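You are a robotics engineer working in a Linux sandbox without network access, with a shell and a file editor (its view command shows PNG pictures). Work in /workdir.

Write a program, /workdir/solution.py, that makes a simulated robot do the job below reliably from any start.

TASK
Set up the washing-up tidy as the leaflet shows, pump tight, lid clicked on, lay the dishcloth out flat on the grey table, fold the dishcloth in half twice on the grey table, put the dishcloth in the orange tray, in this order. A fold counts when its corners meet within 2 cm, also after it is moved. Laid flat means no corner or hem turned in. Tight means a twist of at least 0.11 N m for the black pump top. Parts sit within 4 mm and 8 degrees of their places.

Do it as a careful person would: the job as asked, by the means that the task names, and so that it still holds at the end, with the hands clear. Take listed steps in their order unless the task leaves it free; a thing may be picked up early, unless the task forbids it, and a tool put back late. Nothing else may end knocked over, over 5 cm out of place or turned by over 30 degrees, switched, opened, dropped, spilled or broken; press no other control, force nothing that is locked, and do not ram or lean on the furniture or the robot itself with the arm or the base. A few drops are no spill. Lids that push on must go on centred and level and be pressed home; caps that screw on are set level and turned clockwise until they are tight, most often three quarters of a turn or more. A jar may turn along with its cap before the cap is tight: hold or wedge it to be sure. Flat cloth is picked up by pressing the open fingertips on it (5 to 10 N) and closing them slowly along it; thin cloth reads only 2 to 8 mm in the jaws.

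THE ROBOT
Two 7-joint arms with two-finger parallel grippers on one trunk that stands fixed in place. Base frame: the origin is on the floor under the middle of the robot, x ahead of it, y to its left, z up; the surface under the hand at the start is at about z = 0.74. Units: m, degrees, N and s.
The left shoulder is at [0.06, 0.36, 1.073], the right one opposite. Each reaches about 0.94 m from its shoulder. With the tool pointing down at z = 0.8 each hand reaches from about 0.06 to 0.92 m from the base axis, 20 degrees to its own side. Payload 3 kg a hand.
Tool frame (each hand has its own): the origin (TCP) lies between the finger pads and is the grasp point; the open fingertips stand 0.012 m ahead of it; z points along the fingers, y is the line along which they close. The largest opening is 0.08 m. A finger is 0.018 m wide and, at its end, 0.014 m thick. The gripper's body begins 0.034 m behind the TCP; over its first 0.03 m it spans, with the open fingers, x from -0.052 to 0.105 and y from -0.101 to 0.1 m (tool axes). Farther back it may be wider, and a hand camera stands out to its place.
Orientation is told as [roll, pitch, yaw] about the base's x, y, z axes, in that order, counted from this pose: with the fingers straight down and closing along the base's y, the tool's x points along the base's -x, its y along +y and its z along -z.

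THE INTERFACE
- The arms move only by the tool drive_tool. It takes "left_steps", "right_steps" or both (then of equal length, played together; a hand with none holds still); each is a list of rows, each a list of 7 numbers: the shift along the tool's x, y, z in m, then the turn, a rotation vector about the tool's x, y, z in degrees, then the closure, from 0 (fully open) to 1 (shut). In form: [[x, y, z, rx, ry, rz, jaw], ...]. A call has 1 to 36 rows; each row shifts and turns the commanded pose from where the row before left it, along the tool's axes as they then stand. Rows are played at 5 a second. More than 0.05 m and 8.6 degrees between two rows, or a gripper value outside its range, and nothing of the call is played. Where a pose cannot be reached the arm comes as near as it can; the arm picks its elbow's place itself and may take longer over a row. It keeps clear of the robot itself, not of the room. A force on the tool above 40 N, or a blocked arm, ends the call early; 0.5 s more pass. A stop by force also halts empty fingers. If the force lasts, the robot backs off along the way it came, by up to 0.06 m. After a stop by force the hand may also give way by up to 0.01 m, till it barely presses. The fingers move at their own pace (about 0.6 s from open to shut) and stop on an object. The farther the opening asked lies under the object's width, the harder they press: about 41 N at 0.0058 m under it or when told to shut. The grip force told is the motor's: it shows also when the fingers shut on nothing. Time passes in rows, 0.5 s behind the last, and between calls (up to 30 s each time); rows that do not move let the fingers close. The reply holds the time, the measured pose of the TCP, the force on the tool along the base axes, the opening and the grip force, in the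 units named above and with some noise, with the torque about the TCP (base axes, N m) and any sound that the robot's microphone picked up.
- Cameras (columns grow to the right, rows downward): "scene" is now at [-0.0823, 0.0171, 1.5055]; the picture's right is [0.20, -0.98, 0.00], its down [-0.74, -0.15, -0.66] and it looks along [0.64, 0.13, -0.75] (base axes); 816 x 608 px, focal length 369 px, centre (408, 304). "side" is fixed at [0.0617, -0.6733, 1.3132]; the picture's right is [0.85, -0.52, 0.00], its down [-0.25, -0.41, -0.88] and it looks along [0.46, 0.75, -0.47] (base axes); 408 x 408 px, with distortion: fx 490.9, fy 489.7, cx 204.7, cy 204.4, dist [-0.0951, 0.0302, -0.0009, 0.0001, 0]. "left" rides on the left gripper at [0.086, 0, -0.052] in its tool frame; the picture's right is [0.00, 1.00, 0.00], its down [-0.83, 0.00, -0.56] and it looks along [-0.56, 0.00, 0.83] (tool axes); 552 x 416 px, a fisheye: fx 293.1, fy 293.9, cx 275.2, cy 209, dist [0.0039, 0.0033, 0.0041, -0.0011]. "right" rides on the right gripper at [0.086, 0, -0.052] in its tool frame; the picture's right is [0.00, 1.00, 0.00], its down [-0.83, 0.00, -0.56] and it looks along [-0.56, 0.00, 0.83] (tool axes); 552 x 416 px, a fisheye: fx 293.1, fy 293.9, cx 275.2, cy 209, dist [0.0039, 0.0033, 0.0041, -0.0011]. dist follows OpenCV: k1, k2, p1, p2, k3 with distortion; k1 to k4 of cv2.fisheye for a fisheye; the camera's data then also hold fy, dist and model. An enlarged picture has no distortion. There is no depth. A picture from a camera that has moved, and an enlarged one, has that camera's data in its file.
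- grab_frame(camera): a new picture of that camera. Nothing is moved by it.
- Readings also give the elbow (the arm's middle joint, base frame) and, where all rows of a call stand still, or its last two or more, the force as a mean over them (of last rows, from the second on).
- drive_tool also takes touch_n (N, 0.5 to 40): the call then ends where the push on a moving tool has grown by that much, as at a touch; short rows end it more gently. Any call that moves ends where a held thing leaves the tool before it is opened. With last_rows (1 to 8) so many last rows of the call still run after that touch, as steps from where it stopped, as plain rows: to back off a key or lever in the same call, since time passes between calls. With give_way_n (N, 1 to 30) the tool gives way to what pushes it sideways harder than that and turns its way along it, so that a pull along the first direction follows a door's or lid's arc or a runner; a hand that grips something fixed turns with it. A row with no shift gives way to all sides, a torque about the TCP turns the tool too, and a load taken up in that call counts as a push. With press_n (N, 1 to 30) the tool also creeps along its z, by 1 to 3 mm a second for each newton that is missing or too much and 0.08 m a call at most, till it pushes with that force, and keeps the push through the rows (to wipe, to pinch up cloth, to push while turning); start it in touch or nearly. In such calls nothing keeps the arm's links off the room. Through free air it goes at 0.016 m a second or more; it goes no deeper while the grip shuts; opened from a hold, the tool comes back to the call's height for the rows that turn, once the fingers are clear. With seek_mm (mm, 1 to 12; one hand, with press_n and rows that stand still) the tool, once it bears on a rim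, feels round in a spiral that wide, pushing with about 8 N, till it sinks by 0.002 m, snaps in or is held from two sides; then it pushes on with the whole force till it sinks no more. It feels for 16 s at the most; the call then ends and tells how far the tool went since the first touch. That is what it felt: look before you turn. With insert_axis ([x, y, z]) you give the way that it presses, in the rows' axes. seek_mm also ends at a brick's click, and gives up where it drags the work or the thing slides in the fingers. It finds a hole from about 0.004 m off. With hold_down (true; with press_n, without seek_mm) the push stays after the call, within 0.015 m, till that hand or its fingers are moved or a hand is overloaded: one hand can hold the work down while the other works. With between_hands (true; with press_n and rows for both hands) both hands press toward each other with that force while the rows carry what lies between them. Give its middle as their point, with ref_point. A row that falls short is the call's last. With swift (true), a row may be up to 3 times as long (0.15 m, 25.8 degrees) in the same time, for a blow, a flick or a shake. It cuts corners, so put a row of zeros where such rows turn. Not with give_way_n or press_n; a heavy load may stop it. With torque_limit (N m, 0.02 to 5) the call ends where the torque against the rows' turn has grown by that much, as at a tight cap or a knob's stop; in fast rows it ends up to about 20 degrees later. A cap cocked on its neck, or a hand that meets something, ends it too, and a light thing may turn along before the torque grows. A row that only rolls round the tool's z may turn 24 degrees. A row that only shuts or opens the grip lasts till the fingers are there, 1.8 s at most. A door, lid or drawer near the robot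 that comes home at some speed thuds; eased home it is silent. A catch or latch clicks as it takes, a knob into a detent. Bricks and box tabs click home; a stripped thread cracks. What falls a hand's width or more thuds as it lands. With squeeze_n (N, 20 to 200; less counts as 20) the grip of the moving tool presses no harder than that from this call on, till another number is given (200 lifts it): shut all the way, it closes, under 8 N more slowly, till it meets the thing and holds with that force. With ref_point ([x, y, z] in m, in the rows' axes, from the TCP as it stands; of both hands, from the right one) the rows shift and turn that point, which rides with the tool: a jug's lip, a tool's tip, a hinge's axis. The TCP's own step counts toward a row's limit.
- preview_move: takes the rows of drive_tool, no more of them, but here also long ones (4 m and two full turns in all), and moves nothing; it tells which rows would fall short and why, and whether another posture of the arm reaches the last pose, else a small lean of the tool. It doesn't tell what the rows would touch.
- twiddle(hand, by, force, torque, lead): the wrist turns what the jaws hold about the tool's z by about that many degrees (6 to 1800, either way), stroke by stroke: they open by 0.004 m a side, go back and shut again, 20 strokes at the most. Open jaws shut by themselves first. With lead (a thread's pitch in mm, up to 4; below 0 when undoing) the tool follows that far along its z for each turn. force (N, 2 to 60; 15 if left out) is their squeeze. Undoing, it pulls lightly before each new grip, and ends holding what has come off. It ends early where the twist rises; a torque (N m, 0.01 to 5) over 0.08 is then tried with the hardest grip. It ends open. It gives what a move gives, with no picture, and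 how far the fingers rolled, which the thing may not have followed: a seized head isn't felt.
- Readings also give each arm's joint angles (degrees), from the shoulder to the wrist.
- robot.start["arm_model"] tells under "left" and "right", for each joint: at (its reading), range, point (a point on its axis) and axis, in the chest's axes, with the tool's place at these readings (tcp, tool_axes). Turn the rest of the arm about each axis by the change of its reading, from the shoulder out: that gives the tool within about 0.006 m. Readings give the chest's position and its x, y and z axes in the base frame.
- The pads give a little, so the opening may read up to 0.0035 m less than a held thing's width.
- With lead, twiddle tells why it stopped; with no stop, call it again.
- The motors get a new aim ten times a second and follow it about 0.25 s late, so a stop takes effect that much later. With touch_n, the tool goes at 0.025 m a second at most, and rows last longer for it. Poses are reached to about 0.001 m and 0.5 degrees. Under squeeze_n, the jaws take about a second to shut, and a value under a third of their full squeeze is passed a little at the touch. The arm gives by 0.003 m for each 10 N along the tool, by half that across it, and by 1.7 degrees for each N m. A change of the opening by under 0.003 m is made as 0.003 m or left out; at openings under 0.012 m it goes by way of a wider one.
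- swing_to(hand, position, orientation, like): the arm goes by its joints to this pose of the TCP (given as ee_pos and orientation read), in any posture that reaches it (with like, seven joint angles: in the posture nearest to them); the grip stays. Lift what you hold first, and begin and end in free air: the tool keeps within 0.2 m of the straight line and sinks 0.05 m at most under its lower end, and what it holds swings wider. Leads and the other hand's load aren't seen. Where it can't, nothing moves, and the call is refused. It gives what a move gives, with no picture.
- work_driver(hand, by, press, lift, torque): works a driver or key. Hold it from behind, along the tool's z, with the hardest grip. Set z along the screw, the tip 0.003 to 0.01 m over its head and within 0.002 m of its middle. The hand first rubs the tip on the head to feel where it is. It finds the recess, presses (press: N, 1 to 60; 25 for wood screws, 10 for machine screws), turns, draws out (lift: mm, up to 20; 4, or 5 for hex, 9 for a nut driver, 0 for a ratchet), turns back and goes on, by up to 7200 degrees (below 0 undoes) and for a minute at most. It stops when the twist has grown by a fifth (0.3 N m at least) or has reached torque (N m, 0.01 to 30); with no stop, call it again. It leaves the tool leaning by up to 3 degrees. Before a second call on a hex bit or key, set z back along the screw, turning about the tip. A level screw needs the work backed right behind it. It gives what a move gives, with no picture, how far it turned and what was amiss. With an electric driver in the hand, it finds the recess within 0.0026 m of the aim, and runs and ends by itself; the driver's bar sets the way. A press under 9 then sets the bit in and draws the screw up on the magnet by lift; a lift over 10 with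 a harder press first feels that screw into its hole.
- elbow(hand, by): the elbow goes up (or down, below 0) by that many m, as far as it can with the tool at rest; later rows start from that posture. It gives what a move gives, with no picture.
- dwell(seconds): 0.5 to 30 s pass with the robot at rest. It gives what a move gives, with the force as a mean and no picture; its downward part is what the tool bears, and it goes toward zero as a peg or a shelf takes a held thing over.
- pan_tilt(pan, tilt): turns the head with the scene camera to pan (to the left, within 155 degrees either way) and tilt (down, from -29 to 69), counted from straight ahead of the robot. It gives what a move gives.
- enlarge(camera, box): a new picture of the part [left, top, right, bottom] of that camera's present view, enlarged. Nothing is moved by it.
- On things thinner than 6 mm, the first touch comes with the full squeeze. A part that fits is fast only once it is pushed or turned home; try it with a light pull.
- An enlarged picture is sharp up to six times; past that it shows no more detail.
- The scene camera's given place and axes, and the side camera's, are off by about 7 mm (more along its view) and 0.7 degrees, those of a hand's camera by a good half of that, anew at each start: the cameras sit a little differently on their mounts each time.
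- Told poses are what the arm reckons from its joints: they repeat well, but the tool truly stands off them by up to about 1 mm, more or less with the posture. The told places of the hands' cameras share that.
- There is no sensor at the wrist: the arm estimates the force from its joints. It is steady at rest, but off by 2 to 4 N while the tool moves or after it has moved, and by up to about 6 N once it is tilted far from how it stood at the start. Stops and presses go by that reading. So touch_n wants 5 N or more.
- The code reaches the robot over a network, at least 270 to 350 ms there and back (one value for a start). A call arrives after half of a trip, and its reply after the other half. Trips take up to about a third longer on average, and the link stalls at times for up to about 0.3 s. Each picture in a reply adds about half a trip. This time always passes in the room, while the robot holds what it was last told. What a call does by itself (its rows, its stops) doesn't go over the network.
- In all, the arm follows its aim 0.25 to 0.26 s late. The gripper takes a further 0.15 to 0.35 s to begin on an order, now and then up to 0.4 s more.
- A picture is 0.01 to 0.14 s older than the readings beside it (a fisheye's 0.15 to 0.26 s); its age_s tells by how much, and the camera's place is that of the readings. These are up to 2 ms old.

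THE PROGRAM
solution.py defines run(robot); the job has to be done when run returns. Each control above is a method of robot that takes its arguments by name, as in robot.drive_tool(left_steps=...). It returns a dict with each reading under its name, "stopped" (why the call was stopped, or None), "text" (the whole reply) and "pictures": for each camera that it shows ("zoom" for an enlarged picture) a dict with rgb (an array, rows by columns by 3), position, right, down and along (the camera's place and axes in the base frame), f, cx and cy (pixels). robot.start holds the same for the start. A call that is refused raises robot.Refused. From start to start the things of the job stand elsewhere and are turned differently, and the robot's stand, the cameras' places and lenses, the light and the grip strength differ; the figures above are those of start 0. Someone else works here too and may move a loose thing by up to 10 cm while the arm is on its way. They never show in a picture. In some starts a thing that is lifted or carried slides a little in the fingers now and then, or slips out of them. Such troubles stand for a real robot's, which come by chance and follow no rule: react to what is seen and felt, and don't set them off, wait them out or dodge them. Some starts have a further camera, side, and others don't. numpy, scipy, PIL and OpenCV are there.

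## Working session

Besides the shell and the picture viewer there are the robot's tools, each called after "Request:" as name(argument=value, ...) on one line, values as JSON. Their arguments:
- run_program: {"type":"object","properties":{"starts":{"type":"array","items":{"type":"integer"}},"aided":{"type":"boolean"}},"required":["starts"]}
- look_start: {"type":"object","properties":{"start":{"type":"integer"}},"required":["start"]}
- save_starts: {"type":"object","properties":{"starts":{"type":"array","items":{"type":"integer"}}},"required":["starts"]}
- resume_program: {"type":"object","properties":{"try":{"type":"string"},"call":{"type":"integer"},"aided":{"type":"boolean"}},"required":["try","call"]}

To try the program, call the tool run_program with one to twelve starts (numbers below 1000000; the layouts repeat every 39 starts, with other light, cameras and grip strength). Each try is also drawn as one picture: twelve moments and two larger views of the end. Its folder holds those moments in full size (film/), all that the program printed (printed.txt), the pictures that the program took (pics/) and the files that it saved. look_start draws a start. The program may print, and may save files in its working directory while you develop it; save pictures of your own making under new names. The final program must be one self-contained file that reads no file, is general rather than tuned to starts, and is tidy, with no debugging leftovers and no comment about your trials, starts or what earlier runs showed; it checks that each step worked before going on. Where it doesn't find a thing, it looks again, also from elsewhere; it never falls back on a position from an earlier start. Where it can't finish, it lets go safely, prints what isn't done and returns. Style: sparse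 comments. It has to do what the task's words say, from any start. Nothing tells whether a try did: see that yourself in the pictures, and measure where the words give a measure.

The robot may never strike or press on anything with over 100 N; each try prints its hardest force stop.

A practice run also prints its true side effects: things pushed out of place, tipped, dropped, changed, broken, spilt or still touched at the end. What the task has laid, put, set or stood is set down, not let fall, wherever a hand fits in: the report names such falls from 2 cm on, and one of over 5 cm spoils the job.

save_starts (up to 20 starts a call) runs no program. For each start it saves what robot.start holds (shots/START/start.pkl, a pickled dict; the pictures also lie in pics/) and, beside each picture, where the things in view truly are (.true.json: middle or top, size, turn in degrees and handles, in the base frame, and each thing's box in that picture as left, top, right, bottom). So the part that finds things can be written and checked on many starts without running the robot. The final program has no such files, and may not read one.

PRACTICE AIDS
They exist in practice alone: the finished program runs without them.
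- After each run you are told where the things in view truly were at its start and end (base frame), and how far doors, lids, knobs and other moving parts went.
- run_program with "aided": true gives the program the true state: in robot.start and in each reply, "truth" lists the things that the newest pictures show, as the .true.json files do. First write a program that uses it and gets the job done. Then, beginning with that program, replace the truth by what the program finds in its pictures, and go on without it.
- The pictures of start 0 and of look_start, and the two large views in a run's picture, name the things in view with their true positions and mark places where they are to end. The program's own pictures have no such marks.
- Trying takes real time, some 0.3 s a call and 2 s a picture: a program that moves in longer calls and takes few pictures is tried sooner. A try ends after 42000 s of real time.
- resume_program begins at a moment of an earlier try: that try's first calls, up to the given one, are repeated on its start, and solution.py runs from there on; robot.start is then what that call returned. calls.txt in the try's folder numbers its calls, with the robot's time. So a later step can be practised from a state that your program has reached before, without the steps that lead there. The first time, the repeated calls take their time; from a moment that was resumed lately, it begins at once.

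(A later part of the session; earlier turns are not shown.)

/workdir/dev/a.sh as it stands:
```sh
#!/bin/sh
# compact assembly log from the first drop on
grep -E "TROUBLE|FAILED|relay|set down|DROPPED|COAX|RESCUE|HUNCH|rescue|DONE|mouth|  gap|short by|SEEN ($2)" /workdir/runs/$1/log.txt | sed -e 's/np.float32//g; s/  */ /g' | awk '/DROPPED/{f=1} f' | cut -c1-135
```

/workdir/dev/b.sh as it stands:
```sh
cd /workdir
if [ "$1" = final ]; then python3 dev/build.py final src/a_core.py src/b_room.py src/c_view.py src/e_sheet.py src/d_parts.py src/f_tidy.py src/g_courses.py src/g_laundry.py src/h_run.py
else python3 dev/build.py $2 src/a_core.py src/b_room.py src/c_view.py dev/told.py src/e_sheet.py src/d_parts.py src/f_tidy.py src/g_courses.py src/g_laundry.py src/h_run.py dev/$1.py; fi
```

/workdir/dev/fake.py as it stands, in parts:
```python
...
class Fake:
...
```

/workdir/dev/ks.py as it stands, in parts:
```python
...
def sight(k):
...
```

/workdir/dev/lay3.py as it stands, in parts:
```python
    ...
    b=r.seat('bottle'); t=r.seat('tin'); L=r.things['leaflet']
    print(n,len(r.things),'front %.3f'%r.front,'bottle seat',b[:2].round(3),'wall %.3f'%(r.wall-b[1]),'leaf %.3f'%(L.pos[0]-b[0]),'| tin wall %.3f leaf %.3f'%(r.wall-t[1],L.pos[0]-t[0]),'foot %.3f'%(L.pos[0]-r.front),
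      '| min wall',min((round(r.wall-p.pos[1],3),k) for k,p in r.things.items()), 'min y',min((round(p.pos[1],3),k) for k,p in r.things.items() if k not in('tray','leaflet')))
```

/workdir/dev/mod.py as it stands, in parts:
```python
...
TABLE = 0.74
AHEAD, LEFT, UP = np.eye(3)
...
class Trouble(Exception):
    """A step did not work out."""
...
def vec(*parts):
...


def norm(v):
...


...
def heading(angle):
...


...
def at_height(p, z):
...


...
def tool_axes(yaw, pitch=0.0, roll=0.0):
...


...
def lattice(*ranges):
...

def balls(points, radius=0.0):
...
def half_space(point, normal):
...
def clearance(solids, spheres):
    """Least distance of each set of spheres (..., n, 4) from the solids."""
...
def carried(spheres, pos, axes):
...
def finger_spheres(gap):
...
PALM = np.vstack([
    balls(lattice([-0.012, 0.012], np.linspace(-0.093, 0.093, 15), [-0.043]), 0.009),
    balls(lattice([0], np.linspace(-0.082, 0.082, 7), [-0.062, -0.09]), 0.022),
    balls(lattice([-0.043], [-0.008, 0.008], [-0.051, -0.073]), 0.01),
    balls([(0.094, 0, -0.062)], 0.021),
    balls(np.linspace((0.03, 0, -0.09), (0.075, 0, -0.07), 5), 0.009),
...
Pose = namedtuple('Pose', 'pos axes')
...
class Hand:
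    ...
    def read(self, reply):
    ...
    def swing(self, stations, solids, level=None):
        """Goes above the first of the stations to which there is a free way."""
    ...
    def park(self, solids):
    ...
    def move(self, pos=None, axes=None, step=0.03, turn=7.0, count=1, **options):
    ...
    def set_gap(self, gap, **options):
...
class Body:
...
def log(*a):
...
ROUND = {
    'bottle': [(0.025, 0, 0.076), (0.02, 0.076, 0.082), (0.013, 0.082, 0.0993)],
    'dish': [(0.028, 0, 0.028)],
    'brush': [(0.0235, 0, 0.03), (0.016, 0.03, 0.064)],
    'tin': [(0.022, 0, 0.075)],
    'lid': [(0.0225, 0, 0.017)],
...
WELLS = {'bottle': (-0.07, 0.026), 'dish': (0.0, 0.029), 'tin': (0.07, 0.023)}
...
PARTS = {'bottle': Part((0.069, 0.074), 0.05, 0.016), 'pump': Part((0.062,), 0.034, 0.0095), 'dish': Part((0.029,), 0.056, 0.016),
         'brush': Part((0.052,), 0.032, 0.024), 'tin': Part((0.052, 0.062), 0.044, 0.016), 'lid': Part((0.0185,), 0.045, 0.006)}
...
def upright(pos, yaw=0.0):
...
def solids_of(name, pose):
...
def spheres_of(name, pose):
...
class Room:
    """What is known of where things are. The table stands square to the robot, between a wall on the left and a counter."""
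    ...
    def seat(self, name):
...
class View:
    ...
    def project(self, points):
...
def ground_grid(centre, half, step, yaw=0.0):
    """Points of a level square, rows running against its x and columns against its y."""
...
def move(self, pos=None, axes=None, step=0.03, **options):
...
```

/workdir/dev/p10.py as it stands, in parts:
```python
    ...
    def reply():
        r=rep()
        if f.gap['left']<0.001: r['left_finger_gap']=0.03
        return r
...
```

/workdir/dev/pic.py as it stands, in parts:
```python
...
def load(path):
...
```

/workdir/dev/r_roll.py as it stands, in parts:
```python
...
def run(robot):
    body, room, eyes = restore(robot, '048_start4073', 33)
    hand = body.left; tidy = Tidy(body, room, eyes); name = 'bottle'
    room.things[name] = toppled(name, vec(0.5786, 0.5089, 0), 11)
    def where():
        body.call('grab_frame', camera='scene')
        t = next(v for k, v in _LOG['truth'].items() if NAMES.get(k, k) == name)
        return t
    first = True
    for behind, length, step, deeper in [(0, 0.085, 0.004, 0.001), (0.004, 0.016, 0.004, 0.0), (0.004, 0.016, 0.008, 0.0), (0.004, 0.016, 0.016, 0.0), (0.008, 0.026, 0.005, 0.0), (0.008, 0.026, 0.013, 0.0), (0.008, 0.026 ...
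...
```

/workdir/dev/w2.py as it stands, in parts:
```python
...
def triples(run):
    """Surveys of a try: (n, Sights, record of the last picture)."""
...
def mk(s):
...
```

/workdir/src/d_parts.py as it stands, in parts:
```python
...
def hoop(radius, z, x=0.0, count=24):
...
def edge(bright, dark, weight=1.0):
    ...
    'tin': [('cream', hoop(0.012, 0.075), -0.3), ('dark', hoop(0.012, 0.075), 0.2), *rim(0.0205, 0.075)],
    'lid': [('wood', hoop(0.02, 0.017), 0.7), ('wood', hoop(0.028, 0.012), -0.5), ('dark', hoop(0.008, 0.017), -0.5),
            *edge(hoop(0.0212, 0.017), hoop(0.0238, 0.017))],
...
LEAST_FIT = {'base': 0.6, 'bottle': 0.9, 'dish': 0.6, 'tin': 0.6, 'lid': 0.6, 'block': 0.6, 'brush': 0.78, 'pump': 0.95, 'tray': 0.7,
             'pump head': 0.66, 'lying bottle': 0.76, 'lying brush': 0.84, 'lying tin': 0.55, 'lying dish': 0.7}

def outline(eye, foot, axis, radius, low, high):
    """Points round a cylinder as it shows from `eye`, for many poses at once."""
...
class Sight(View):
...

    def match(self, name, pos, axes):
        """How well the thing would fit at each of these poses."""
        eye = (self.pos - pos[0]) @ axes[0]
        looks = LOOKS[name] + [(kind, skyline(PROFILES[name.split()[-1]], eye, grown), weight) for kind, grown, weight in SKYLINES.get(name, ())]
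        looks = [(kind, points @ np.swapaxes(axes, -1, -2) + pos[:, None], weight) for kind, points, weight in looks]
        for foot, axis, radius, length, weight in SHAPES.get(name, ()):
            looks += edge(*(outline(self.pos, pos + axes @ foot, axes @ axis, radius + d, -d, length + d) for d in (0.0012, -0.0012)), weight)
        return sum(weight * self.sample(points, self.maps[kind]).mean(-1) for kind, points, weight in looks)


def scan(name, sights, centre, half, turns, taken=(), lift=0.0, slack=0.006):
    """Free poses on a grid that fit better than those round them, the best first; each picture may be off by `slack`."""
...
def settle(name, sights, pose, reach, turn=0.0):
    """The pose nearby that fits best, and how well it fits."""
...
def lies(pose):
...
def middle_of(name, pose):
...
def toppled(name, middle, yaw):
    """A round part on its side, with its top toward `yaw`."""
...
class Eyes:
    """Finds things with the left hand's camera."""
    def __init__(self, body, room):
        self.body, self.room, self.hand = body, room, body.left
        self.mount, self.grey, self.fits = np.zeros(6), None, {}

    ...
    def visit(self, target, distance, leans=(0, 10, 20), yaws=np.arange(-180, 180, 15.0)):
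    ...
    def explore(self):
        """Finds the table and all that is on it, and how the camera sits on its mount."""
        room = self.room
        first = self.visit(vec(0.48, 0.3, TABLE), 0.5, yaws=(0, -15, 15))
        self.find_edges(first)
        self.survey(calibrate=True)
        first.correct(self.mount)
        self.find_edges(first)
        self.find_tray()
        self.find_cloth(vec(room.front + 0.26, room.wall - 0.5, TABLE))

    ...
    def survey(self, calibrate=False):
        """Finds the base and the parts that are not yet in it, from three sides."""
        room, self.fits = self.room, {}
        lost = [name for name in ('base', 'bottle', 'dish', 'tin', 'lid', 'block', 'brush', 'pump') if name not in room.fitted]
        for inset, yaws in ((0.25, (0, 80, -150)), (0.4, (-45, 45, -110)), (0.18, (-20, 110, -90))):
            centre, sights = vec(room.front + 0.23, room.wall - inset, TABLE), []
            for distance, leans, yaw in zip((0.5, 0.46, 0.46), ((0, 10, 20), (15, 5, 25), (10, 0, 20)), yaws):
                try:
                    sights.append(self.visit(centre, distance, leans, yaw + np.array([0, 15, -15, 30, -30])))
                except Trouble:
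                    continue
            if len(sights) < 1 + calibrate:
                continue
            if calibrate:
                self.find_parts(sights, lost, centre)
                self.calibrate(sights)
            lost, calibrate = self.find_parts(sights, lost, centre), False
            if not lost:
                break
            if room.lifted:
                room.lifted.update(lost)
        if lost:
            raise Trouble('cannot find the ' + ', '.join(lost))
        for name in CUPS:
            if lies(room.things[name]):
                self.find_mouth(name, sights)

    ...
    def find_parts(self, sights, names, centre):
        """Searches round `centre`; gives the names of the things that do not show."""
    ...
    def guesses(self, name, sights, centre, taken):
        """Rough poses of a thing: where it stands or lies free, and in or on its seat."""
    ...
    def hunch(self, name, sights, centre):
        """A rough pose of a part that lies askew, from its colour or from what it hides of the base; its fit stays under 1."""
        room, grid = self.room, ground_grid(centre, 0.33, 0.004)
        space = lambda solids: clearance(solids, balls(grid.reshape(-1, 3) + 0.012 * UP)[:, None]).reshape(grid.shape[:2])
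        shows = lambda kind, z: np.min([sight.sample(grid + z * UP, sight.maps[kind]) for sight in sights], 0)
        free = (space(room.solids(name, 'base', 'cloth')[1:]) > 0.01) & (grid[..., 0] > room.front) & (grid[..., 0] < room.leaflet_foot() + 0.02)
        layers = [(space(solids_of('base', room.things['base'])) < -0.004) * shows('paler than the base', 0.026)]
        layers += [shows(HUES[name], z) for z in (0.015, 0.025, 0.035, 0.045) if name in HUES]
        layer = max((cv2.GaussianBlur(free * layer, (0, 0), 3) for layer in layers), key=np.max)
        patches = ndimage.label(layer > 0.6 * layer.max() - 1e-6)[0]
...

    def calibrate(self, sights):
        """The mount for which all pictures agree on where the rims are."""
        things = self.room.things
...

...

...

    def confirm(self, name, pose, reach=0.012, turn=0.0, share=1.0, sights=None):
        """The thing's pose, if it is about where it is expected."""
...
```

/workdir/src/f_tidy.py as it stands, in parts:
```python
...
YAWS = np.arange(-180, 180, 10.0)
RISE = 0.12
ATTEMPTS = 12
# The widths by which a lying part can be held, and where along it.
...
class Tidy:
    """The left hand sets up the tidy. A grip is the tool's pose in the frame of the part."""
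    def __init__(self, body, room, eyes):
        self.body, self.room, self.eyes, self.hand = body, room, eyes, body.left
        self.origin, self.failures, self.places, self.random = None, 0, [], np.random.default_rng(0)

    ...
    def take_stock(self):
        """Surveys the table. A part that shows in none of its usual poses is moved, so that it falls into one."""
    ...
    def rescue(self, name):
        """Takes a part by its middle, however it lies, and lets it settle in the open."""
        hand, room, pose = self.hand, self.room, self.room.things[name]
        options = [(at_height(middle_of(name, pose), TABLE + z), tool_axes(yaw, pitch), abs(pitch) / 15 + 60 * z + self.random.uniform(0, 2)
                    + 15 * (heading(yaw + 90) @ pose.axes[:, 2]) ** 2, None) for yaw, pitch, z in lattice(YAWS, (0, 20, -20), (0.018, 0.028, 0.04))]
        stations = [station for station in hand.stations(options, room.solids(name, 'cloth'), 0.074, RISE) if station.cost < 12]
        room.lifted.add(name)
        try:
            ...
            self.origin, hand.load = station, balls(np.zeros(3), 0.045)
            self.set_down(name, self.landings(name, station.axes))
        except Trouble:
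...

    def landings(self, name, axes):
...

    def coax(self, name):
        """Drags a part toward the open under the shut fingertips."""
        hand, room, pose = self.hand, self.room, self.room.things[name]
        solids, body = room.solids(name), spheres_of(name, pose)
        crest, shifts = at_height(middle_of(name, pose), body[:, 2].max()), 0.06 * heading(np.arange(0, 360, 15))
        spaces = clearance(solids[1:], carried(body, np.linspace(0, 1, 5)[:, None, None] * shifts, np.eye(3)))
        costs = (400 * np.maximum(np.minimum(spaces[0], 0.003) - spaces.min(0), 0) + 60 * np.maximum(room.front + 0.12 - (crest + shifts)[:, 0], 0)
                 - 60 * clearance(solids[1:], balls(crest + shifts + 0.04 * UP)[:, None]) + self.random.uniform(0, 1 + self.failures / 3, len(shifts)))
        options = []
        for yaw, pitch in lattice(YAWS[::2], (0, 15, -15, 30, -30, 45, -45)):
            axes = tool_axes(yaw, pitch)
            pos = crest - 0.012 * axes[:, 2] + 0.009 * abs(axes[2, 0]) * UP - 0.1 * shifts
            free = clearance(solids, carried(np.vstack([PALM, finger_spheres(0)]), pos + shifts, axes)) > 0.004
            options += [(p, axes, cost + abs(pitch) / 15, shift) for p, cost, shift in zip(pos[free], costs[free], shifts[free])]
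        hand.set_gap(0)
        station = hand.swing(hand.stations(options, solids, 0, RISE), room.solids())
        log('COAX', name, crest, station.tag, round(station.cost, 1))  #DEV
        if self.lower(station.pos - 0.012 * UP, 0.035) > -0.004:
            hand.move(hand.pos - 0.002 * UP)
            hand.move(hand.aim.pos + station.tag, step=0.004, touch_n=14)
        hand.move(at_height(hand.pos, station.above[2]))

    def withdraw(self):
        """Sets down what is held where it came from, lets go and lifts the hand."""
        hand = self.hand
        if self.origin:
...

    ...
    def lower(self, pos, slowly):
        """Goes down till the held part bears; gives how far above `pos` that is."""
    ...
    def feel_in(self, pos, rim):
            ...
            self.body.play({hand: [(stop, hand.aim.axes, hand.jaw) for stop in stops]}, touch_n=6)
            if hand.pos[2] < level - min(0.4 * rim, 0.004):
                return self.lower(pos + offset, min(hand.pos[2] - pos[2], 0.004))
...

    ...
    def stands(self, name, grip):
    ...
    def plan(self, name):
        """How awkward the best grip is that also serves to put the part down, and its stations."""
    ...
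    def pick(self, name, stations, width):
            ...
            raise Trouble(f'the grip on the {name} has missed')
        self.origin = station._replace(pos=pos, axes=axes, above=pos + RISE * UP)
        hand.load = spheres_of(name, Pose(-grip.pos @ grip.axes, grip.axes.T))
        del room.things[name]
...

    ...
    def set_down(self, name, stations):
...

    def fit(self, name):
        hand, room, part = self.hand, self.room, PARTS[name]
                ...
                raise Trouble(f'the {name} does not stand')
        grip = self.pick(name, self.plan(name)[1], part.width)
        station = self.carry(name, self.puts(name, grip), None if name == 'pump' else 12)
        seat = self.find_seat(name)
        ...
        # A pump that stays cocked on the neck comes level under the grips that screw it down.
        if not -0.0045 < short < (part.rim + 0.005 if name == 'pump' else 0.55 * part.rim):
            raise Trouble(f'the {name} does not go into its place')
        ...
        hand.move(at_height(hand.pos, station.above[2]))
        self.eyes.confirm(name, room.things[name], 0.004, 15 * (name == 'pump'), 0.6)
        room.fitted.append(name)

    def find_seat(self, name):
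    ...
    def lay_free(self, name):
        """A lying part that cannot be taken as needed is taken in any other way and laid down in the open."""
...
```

```bash
cd /workdir; cp -r src /tmp/src_050; python3 - <<'E'
import re
s=open('src/f_tidy.py').read()
def rep(a,b,n=1):
    global s
    assert s.count(a)==n,(a,s.count(a))
    s=s.replace(a,b)
rep("ATTEMPTS = 12","ATTEMPTS = 18")
rep('''        """Takes a part by its middle, however it lies, and lets it settle in the open."""
        hand, room, pose = self.hand, self.room, self.room.things[name]
        options = [(at_height(middle_of(name, pose), TABLE + z), tool_axes(yaw, pitch), abs(pitch) / 15 + 60 * z + self.random.uniform(0, 2)
                    + 15 * (heading(yaw + 90) @ pose.axes[:, 2]) ** 2, None) for yaw, pitch, z in lattice(YAWS, (0, 20, -20), (0.018, 0.028, 0.04))]
        stations = [station for station in hand.stations(options, room.solids(name, 'cloth'), 0.074, RISE) if station.cost < 12]
''','''        """Takes a part by its middle and lays it down in the open; one that seems to stand may be upside down, and is turned onto its side."""
        hand, room, pose = self.hand, self.room, self.room.things[name]
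        grips = lattice(YAWS, (0, 20, -20), (0.018, 0.028, 0.04)) if lies(pose) else lattice(YAWS, [-30], ROUND[name][-1][-1] - vec(0, 0.008, 0.016))
        options = [(at_height(middle_of(name, pose), TABLE + z), tool_axes(yaw, pitch), abs(pitch) / 15 + 60 * z + self.random.uniform(0, 2)
                    + 15 * (heading(yaw + 90) @ pose.axes[:, 2]) ** 2, None) for yaw, pitch, z in grips]
        stations = [station for station in hand.stations(options, room.solids(name, 'cloth'), 0.074, RISE) if station.cost < 13]
''')
rep("self.set_down(name, self.landings(name, station.axes))","self.set_down(name, self.landings(name, station.axes if lies(pose) else tool_axes(0, 45)))")
a=s.index('    def coax(self'); b=s.index('    def withdraw(')
s=s[:a]+'''    def coax(self, name):
        """Drags a part toward the open under the shut fingertips; across its axis it rolls, half as far as they go."""
        hand, room, pose = self.hand, self.room, self.room.things[name]
        solids, body, across = room.solids(name), spheres_of(name, pose), np.cross(UP, pose.axes[:, 2])
        crest, shifts = at_height(middle_of(name, pose), body[:, 2].max()), 0.06 * heading(np.arange(0, 360, 15))
        spaces = clearance(solids[1:], carried(body, np.linspace(0, 1, 5)[:, None, None] * shifts, np.eye(3)))
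        costs = (400 * np.maximum(np.minimum(spaces[0], 0.003) - spaces.min(0), 0) + 60 * np.maximum(room.front + 0.12 - (crest + shifts)[:, 0], 0)
                 - 60 * clearance(solids[1:], balls(crest + shifts + 0.04 * UP)[:, None]) + self.random.uniform(0, 1 + self.failures / 6, len(shifts)))
        rolls = (shifts @ across)[:, None] * across
        strokes = (shifts + rolls) * (0.018 / np.maximum(norm(rolls), 0.018))[:, None]
        options = []
        for yaw, pitch, behind in lattice(YAWS[::2], (0, 15, -15, 30, -30, 45, -45, 60), (0.25, 0.05)):
            axes = tool_axes(yaw, pitch)
            pos = crest - axes @ (-0.009 * np.sign(pitch), 0, 0.012) - behind * (strokes @ across)[:, None] * across
            free = clearance(solids, carried(np.vstack([PALM, finger_spheres(0)]), pos + strokes, axes)) > 0.004
            options += [(p, axes, cost + abs(pitch) / 15 - 5 * behind, stroke) for p, cost, stroke in zip(pos[free], costs[free], strokes[free])]
        hand.set_gap(0)
        station = hand.swing(hand.stations(options, solids, 0, RISE, 0.002, keep=150), room.solids())
        log('COAX', name, crest, station.tag, round(station.cost, 1), 'pitch %.0f' % np.degrees(np.arcsin(station.axes[2, 0])))  #DEV
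        if self.lower(station.pos - 0.012 * UP, 0.035) > -0.004:
            hand.move(hand.pos - 0.002 * UP)
            hand.move(hand.aim.pos + station.tag, step=0.004, touch_n=14)
        hand.move(at_height(hand.pos, station.above[2]))

'''+s[b:]
rep('''            if hand.pos[2] < level - min(0.4 * rim, 0.004):''','''            if hand.pos[2] < level - min(0.4 * rim, 0.004) or 'snap' in self.body.heard:''')
rep('''        self.origin = station._replace(pos=pos, axes=axes, above=pos + RISE * UP)
''','''        self.origin, self.misses = station._replace(pos=pos, axes=axes, above=pos + RISE * UP), []
''')
rep("self.origin, self.failures, self.places, self.random","self.origin, self.failures, self.misses, self.random")
a=s.index('    def fit(self'); b=s.index("        grip = self.pick(name, self.plan(name)[1], part.width)\n        station")
s=s[:a]+'''    def make_ready(self, name):
        """Brings a part that has fallen, or that the hand keeps missing, into a pose from which it can be fitted."""
        room, pose = self.room, self.room.things[name]
        self.misses.append(pose.pos)
        tries = (norm(self.misses - pose.pos) < 0.02).sum()
        if tries > 2 and tries % 2:
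            self.eyes.reconsider(name)
        if tries > 2 and (lies(room.things[name]) or pose.pos[2] < TABLE + 0.003):
            self.rescue(name)
            self.take_stock()
        elif lies(pose) and self.plan(name)[0] > 3 + 6 * tries:
            self.lay_free(name)
            self.take_stock()
        if lies(room.things[name]) and name != 'pump':
            self.set_down(name, self.stands(name, self.pick(name, self.plan(name)[1], PARTS[name].width)))
            self.take_stock()
            if lies(room.things[name]):
                raise Trouble(f'the {name} does not stand')

    def check_seated(self, name, sights=None):
        self.eyes.confirm(name, self.room.things[name], 0.004, 15 * (name == 'pump'), 0.6, sights)
        self.room.fitted.append(name)
        self.misses = []

    def fit(self, name):
        hand, room, part = self.hand, self.room, PARTS[name]
        self.make_ready(name)
        if norm(room.things[name].pos - room.seat(name)) < 0.004:
            return self.check_seated(name, [self.eyes.visit(room.seat(name), 0.3)])
'''+s[b:]
rep('''        if not -0.0045 < short < (part.rim + 0.005 if name == 'pump' else 0.55 * part.rim):''','''        if not -0.0045 < short < (part.rim + 0.005 if name == 'pump' else 0.55 * part.rim) and 'snap' not in self.body.heard:''')
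rep('''        self.eyes.confirm(name, room.things[name], 0.004, 15 * (name == 'pump'), 0.6)
        room.fitted.append(name)
''','''        self.check_seated(name)
''')
open('src/f_tidy.py','w').write(s)

s=open('src/d_parts.py').read()
rep('''    def match(self, name, pos, axes):''','''    def overlook(self, start, end):
        """Keeps a line that belongs to the room from passing for a part's outline."""
        pixels = self.project(np.linspace(start, end, 30)).round().astype(np.int32)
        for kind in ('sharp', 'contrast'):
            cv2.polylines(self.maps[kind], [pixels], False, 0, int(0.008 * self.focal[0] / (self.pos[2] - TABLE)))

    def match(self, name, pos, axes):''')
rep('''        self.mount, self.grey, self.fits = np.zeros(6), None, {}''','''        self.mount, self.grey, self.fits, self.surveyed = np.zeros(6), None, {}, None''')
rep('''            lost, calibrate = self.find_parts(sights, lost, centre), False
''','''            for sight in sights * bool(room.lifted):
                sight.overlook(vec(room.front, room.wall - 0.7, TABLE), vec(room.front, room.wall, TABLE))
            lost, calibrate, self.surveyed = self.find_parts(sights, lost, centre), False, (sights, centre)
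''')
rep('''    def calibrate(self, sights):''','''    def reconsider(self, name):
        """Goes by the hunch, if that is strong and tells something new."""
        known, (pose, fit) = self.room.things[name], self.hunch(name, *self.surveyed)
        elsewhere = norm((middle_of(name, pose) - middle_of(name, known))[:2]) > 0.025
        if fit > 0.9 and (elsewhere or name in WELLS and not lies(known) and known.pos[2] > TABLE + 0.003):
            self.room.things[name] = pose

    def calibrate(self, sights):''')
open('src/d_parts.py','w').write(s)
E
sh dev/b.sh r_mix mod; cat dev/w2.py dev/w3.py; sh dev/a.sh 048_start4068 tin | tail -30 | cut -c1-200
```

```text
import sys,glob,os,pickle; sys.path.insert(0,'/workdir/dev')
import mod; from mod import *
from w1 import sights as load
def triples(run):
    """Surveys of a try: (n, Sights, record of the last picture)."""
    S=[s for s in load(run) if not s['wide']]; i=0
    while i+2<len(S):
        a=S[i:i+3]
        if a[2]['n']-a[0]['n']<=8 and all(x['tcp'][1]>0.0 and x['tcp'][2]>1.03 for x in a) and 'base' in a[2]['things'] and i>3: yield a; i+=3
        else: i+=1
def mk(s):
    p=dict(s['picture']); p['rgb']=cv2.imdecode(p['rgb'],1)
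    return Sight(p,s['holder'],s['mount'],s['grey'])
def true_pose(name,t):
    c=np.array(t['centre'])
    return upright(at_height(c,t['foot_top_z'][0]),t['yaw'])
if __name__=='__main__':
  for d in sorted(glob.glob('/workdir/runs/047_start*')):
    a=next(triples(d.split('/')[-1])); s=mk(a[0]); th={k:Pose(*v) for k,v in a[0]['things'].items()}; T=a[0]['truth']
    def v(pose,pts):
        x=s.sample(on(pose,pts)[None],s.maps['warm'])[0]; return '%5.2f %5.2f %5.2f |'%tuple(np.percentile(x,[5,50,95]))
    out='base '+v(th['base'],frame(0.206,0.07,0.022))+' well '+v(th['base'],hoop(0.012,0.006,0.07))
    for k,pts in (('brush',hoop(0.012,0.058)),('lid',hoop(0.015,0.017)),('dish',hoop(0.0265,0.028)),('tin',hoop(0.02,0.075)),('bottle',hoop(0.02,0.076))):
        if k in th: out+=' '+k+' '+v(th[k],pts)
    out+=' table '+v(upright(vec(0.5,0.3,TABLE)),hoop(0.1,0,count=100))
    print(d[-4:],out)
from w2 import *
mod.log=lambda *a:None
if __name__=='__main__':
  for run in sys.argv[1:]:
   for d in sorted(glob.glob('/workdir/runs/%s*'%run)):
    last={}
    for a in triples(d.split('/')[-1]):
        r=a[2]; room=Room(); room.front,room.wall=r['edges']; room.things={k:Pose(*v) for k,v in r['things'].items()}; T=r['truth']; S=None
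        E=Eyes.__new__(Eyes); E.room=room
        for name in PARTS:
            if name in r['fitted'] or name not in T: continue
            t=T[name]; cen=np.array(t['centre'])
            odd=t['tilt']>20 or (t['foot_top_z'][0]>0.75 and name!='pump')
            if not odd or (name in last and norm(last[name]-cen)<0.01): continue
            last[name]=cen; S=S or [mk(x) for x in a]
            p,b=E.hunch(name,S,vec(room.front + 0.23, room.wall - 0.25, TABLE)); m=middle_of(name,p)
            if b<0.93 or norm((m-cen)[:2])>0.025 or name in('dish','tin') or t['tilt']>110: print(d[14:],r['n'],name,'tilt %.0f'%t['tilt'],cen.round(3),'err',((m-cen)*1000).round(),'fit %.2f along %.0f true %.0f'%(b,wrap(bearing(p.axes[:,2]),180),wrap(t['yaw']+90,180)),'!!!'*int(norm((m-cen)[:2])>0.03))
 HUNCH tin [0.867 0.215 0.74 ] along 90 score 0.00
 SEEN tin fit 0.70 at [0.7512 0.0681 0.74 ] yaw 0 err [ 148.2 -244.9] true yaw 54 tilt 180 foot 0.740
 HUNCH tin [0.8896 0.336 0.74 ] along 116 score 0.04
 SEEN tin fit 1.17 at [0.4725 0.1206 0.762 ] yaw 90 err [-130.5 -192.4] true yaw 54 tilt 180 foot 0.740
 SEEN tin fit 9.00 at [0.4725 0.1188 0.762 ] yaw 90 err [-130.5 -194.2] true yaw 54 tilt 180 foot 0.740
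 mouth light -0.05 rim -0.01 at 90 facing 0.63
 gap 0.0
TROUBLE the grip on the tin has missed
 SEEN tin fit 0.76 at [0.4692 0.1615 0.762 ] yaw 90 err [-133.8 -151.5] true yaw 54 tilt 180 foot 0.740
 HUNCH tin [0.8682 0.2187 0.74 ] along -99 score 0.01
 SEEN tin fit 0.83 at [ 0.6867 -0.0586 0.762 ] yaw 107 err [ 83.7 -371.6] true yaw 54 tilt 180 foot 0.740
 HUNCH tin [0.8896 0.337 0.74 ] along -90 score 0.05
 SEEN tin fit 1.09 at [0.4724 0.1616 0.762 ] yaw 90 err [-130.6 -151.4] true yaw 54 tilt 180 foot 0.740
 SEEN tin fit 9.00 at [0.4726 0.1581 0.762 ] yaw 90 err [-130.4 -154.9] true yaw 54 tilt 180 foot 0.740
 mouth light -0.12 rim 0.00 at 90 facing 0.63
RESCUE tin [0.4725 0.1956 0.768 ] 2.9
 short by -0.0067
 gap 0.0
COAX tin [0.4725 0.1956 0.784 ] [-0. -0.06 0. ] -0.4
 short by -0.0064
 SEEN tin fit 0.71 at [0.4697 0.1967 0.762 ] yaw 90 err [-133.3 -116.3] true yaw 54 tilt 180 foot 0.740
 HUNCH tin [0.867 0.2162 0.74 ] along 90 score 0.01
 SEEN tin fit 0.81 at [ 0.6868 -0.0589 0.762 ] yaw 107 err [ 83.8 -371.9] true yaw 54 tilt 180 foot 0.740
 HUNCH tin [0.8896 0.337 0.74 ] along -90 score 0.05
 SEEN tin fit 1.14 at [0.4724 0.1614 0.762 ] yaw 90 err [-130.6 -151.6] true yaw 54 tilt 180 foot 0.740
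 SEEN tin fit 9.00 at [0.4725 0.1615 0.762 ] yaw 90 err [-130.5 -151.5] true yaw 54 tilt 180 foot 0.740
 mouth light -0.10 rim 0.00 at 90 facing 0.63
 gap 0.0
TROUBLE the grip on the tin has missed
FAILED the grip on the tin has missed
```

```bash
cd /workdir/dev; cat > w6.py <<'E'
from w2 import *
rows=[]
for run,name in (('048_start4068','tin'),('048_start4063','dish')):
    T=[a for a in triples(run) if a[2]['truth'].get(name,{}).get('tilt',0)>170]
    print(run,len(T),[a[2]['n'] for a in T][:5])
    ims=[]
    for a in T[:2]:
        for x in a:
            s=mk(x); c=np.array(x['truth'][name]['centre']); u,v=s.project(c).astype(int)
            im=cv2.copyMakeBorder(s.rgb,150,150,150,150,0)[v+50:v+250,u+50:u+250]; ims.append(im if im.shape[:2]==(200,200) else np.zeros((200,200,3),np.float32))
    rows.append(np.hstack(ims))
cv2.imwrite('/tmp/w6.png',np.clip(np.vstack(rows)[...,::-1]*1.2,0,255).astype(np.uint8))
E
python3 w6.py
```

```text
048_start4068 51 [382, 388, 394, 413, 419]
048_start4063 14 [384, 397, 410, 506, 563]
```

View /tmp/w6.png

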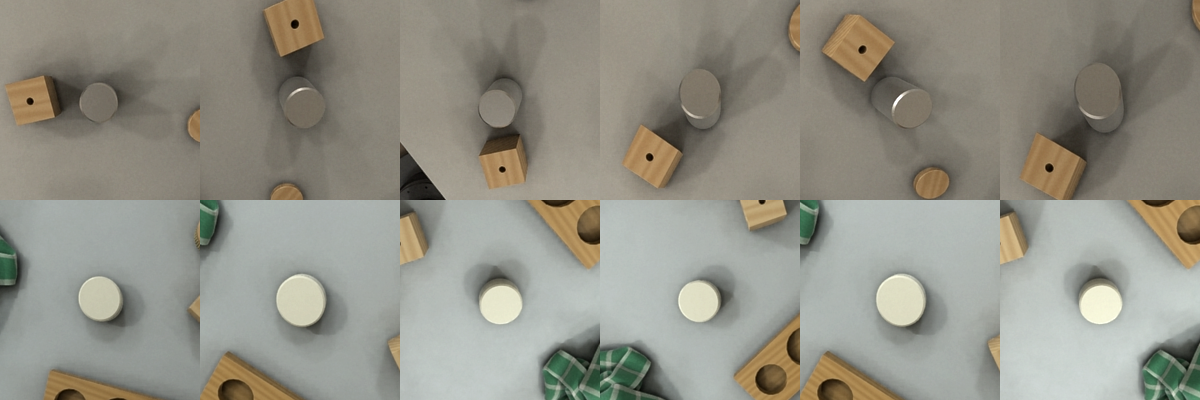

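```bash
cd /workdir; python3 - <<'E'
s=open('src/d_parts.py').read()
def rep(a,b,n=1):
    global s
    assert s.count(a)==n,(a,s.count(a))
    s=s.replace(a,b)
rep('''    'lid': [('wood', hoop(0.02, 0.017), 0.7)''','''    'upturned tin': [('wood', hoop(0.012, 0.075), -0.5), ('dark', hoop(0.012, 0.075), -0.3), ('sharp', hoop(0.022, 0.075), 0.5), ('sharp', hoop(0.014, 0.075), -0.4),
                     *edge(hoop(0.0205, 0.075), hoop(0.0235, 0.075))],
    'lid': [('wood', hoop(0.02, 0.017), 0.7)''')
open('src/d_parts.py','w').write(s)
E
sh dev/b.sh r_mix mod; cd dev; cat > w7.py <<'E'
from w2 import *
mod.log=lambda *a:None; mod.told=lambda *a:None
def room_of(r):
    room=Room(); room.front,room.wall=r['edges']; room.things={k:Pose(*v) for k,v in r['things'].items()}; room.fitted=r['fitted']; room.lifted={'tin'}; room.cloth=balls(vec(9,9,9),0.01); return room
for d in sorted(glob.glob('/workdir/runs/048_start*')):
    run=d.split('/')[-1]; T=list(triples(run)); T=[a for a in T if 'tin' not in a[2]['fitted']]
    T=T[-1:] if run[-4:] not in ('4068','4060') else T[-12::3]+T[-11:-9]
    for a in T:
        r=a[2]; room=room_of(r); S=[mk(x) for x in a]; centre=vec(room.front + 0.23, room.wall - 0.25, TABLE)
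        for s in S: s.overlook(vec(room.front, room.wall - 0.7, TABLE), vec(room.front, room.wall, TABLE))
        taken=[half_space(vec(room.front, 0, 0), AHEAD), half_space(vec(0, room.wall, 0), -LEFT)]+[s for n,p in room.things.items() if n!='tin' for s in solids_of(n,p)]
        t=r['truth']['tin']; c=np.array(t['centre'])
        F=[settle('upturned tin',S,p,0.008) for p in scan('upturned tin',S,centre,0.29,[np.eye(3)],taken)[:3]]
        E=Eyes.__new__(Eyes); E.room=room
        L=[settle('tin',S,g,0.012,15) for g in E.guesses('tin',S,centre,taken) if lies(g)]; L.sort(key=lambda f:-f[1])
        print(run[-4:],r['n'],'tilt %3.0f'%t['tilt'],' | '.join('%.2f err %3.0f'%(f,1000*norm((p.pos-c)[:2])) for p,f in F),' lying',' | '.join('%.2f err %3.0f x %.0f'%(f/0.55,1000*norm((middle_of('tin',p)-c)[:2]),1000*(middle_of('tin',p)[0]-room.front)) for p,f in L[:2]))
E
python3 w7.py
```

```text
4056 253 tilt   0 0.66 err   0 | 0.27 err 391 | 0.20 err 337  lying 0.95 err 203 x 228 | 0.91 err 213 x 244
4057 350 tilt   0 0.21 err 340 | 0.19 err 319 | 0.20 err 230  lying 0.78 err 232 x 327 | 0.72 err 235 x 362
4058 344 tilt   0 0.25 err 335 | 0.18 err 310 | 0.17 err 190  lying 0.60 err 244 x 413 | 0.60 err 214 x 372
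4060 841 tilt   0 0.22 err 203 | 0.29 err 246 | 0.23 err 182  lying 0.89 err 316 x 299 | 0.88 err 297 x 262
4060 874 tilt   0 0.22 err 202 | 0.28 err 246 | 0.23 err 182  lying 0.82 err 316 x 299 | 0.74 err 385 x 217
4060 905 tilt   0 0.22 err 203 | 0.30 err 246 | 0.23 err 182  lying 0.90 err 297 x 262 | 0.89 err 315 x 301
4060 938 tilt   0 0.23 err 203 | 0.24 err 182 | 0.26 err 246  lying 0.85 err 315 x 300 | 0.77 err 385 x 217
4060 847 tilt   0 0.20 err 157 | 0.19 err 272 | 0.13 err 123  lying 1.02 err 312 x 247 | 0.99 err 303 x 258
4060 853 tilt   0 0.27 err 202 | 0.27 err 241 | 0.21 err 181  lying 0.72 err 316 x 299 | 0.66 err 204 x 509
4061 405 tilt   0 0.29 err 303 | 0.54 err   1 | 0.27 err 257  lying 0.92 err 347 x 372 | 0.78 err 384 x 462
4062 368 tilt   0 0.18 err 368 | 0.17 err 312 | 0.15 err 429  lying 0.83 err 210 x 301 | 0.77 err 316 x 172
4063 1076 tilt   0 0.20 err 424 | 0.23 err 473 | 0.20 err 543  lying 0.81 err 511 x 314 | 0.73 err 507 x 240
4064 361 tilt   0 0.21 err 315 | 0.20 err 186 | 0.24 err 145  lying 1.10 err 176 x 214 | 1.10 err 119 x 226
4066 163 tilt   0 0.61 err   1 | 0.19 err 279 | 0.17 err 310  lying 1.16 err 195 x 252 | 1.16 err 224 x 328
4068 793 tilt 180 0.62 err   1 | 0.12 err 352 | 0.18 err 323  lying 0.67 err 198 x 127 | 0.67 err 203 x 109
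4068 826 tilt 180 0.62 err   1 | 0.13 err 354 | 0.17 err 323  lying 0.65 err 197 x 133 | 0.65 err 209 x 241
4068 857 tilt 180 0.64 err   1 | 0.12 err 350 | 0.17 err 362  lying 0.64 err 203 x 108 | 0.64 err 196 x 141
4068 890 tilt 180 0.67 err   1 | 0.12 err 350 | 0.21 err 285  lying 0.63 err 198 x 127 | 0.62 err 202 x 220
4068 799 tilt 180 0.53 err   2 | 0.18 err 326 | 0.19 err 318  lying 0.92 err 309 x 367 | 0.62 err 345 x 367
4068 805 tilt 180 0.69 err   1 | 0.20 err 359 | 0.17 err 327  lying 0.64 err 205 x 354 | 0.53 err 202 x 205
4071 378 tilt   0 0.29 err 453 | 0.21 err 444 | 0.25 err 463  lying 0.92 err 402 x 464 | 0.86 err 389 x 371
4073 289 tilt   0 0.21 err 452 | 0.17 err 481 | 0.14 err 494  lying 1.30 err 184 x 282 | 0.95 err 145 x 239
```

```bash
cd /workdir; python3 - <<'E'
s=open('src/d_parts.py').read()
def rep(a,b,n=1):
    global s
    assert s.count(a)==n,(a,s.count(a))
    s=s.replace(a,b)
rep("'lying dish': 0.7}","'lying dish': 0.7, 'upturned tin': 0.42}")
rep('''        room, grid = self.room, ground_grid(centre, 0.33, 0.004)
''','''        room, grid = self.room, ground_grid(centre, 0.33, 0.004)
        if name == 'tin':
            pose, fit = settle('upturned tin', sights, scan('upturned tin', sights, centre, 0.29, [np.eye(3)], room.solids(name)[1:])[0], 0.008)
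            log('   UPTURNED', pose.pos, round(float(fit), 2))  #DEV
            if fit > LEAST_FIT['upturned tin']:
                return pose, 0.99
''')
rep('''"""A rough pose of a part that lies askew, from its colour or from what it hides of the base; its fit stays under 1."""''','''"""A rough pose of a part in an odd pose, mostly from its colour or from what it hides of the base; its fit stays under 1."""''')
open('src/d_parts.py','w').write(s)
s=open('src/f_tidy.py').read()
rep('''        room, pose = self.room, self.room.things[name]
        self.misses.append(pose.pos)
        tries = (norm(self.misses - pose.pos) < 0.02).sum()
        if tries > 2 and tries % 2:
            self.eyes.reconsider(name)
        if tries > 2 and (lies(room.things[name]) or pose.pos[2] < TABLE + 0.003):
''','''        room = self.room
        self.misses.append(room.things[name].pos)
        tries = (norm(self.misses - self.misses[-1]) < 0.02).sum()
        if tries > 2 and tries % 2:
            self.eyes.reconsider(name)
        pose = room.things[name]
        if tries > 2 and (lies(pose) or pose.pos[2] < TABLE + 0.003):
''')
open('src/f_tidy.py','w').write(s)
E
sh dev/b.sh r_mix mod; cd dev; cat > w8.py <<'E'
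from w2 import *
from fake import Fake
mod.trace=lambda *a:None
for run,n,name,mid,yaw,up in (('048_start4056',60,'bottle',(0.601,0.568),11,0),('048_start4073',33,'bottle',(0.5786,0.5089),11,0),('048_start4073',33,'bottle',(0.50,0.523),5,0),('048_start4073',33,'tin',(0.50,0.526),-5,0),('048_start4071',9999,'pump',None,0,0),('048_start4068',800,'tin',None,0,1),('048_start4063',400,'dish',None,0,1)):
    r=[s for s in load(run) if s['n']<=n][-1]
    f=Fake(int(run[-4:])%39); body=Body(f); room=Room(); room.front,room.wall=r['edges']; room.things={k:Pose(*v) for k,v in r['things'].items()}; room.fitted=r['fitted']
    rep=f.reply
    def reply():
        r=rep()
        if f.gap['left']<0.001: r['left_finger_gap']=0.03
        return r
    f.reply=reply
    if mid: room.things[name]=toppled(name,vec(*mid,0),yaw)
    if up: room.things[name]=upright(at_height(np.array(r['truth'][name]['centre']),TABLE))
    job=Tidy(body,room,None); body.right.park(room.solids()); body.left.park(room.solids())
    t0=time.time(); print(run,name,middle_of(name,room.things[name]),'wall %.3f'%room.wall); job.rescue(name); print('   %.1f s'%(time.time()-t0))
E
python3 w8.py
```

```text
048_start4056 bottle [0.601 0.568 0.765] wall 0.600
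COAX bottle [0.601 0.568 0.79 ] [ 0.0622 -0.0112  0.    ] 7.6 pitch -30
   short by -0.0060
   0.7 s
048_start4073 bottle [0.5786 0.5089 0.765 ] wall 0.549
COAX bottle [0.5786 0.5089 0.79  ] [-0.0444 -0.0453  0.    ] -1.2 pitch -30
   short by -0.0060
   1.1 s
048_start4073 bottle [0.5   0.523 0.765] wall 0.549
COAX bottle [0.5   0.523 0.79 ] [-0.0094 -0.037   0.    ] -0.1 pitch 60
   short by -0.0060
   0.9 s
048_start4073 tin [0.5   0.526 0.762] wall 0.549
COAX tin [0.5   0.526 0.784] [-0.0115 -0.0351  0.    ] 0.7 pitch 60
   short by -0.0060
   0.8 s
048_start4071 pump [0.5632 0.5293 0.7588] wall 0.550
COAX pump [0.5632 0.5293 0.7788] [-0.0207 -0.0337  0.    ] 2.5 pitch 60
   short by -0.0060
   0.7 s
048_start4068 tin [0.603  0.313  0.7775] wall 0.547
RESCUE tin [0.603 0.313 0.799] 6.1
   short by -0.0060
   gap 0.03
PLAN set down [0.739 0.057 0.76 ] 1.7
   short by -0.0060
   0.8 s
048_start4063 dish [0.571 0.266 0.754] wall 0.600
RESCUE dish [0.571 0.266 0.768] 4.9
   short by -0.0060
   gap 0.03
PLAN set down [0.569  0.1495 0.76  ] 1.8
   short by -0.0060
   0.7 s
```

```bash
cd /workdir; sh dev/b.sh r_mix; cd dev; S=4017 timeout 500 python3 p4.py 0 x | tail -3
```

```text
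The tidy is set up and the folded dishcloth is in the tray.
corners apart 0 mm, open 0.00
80.60904455184937
```

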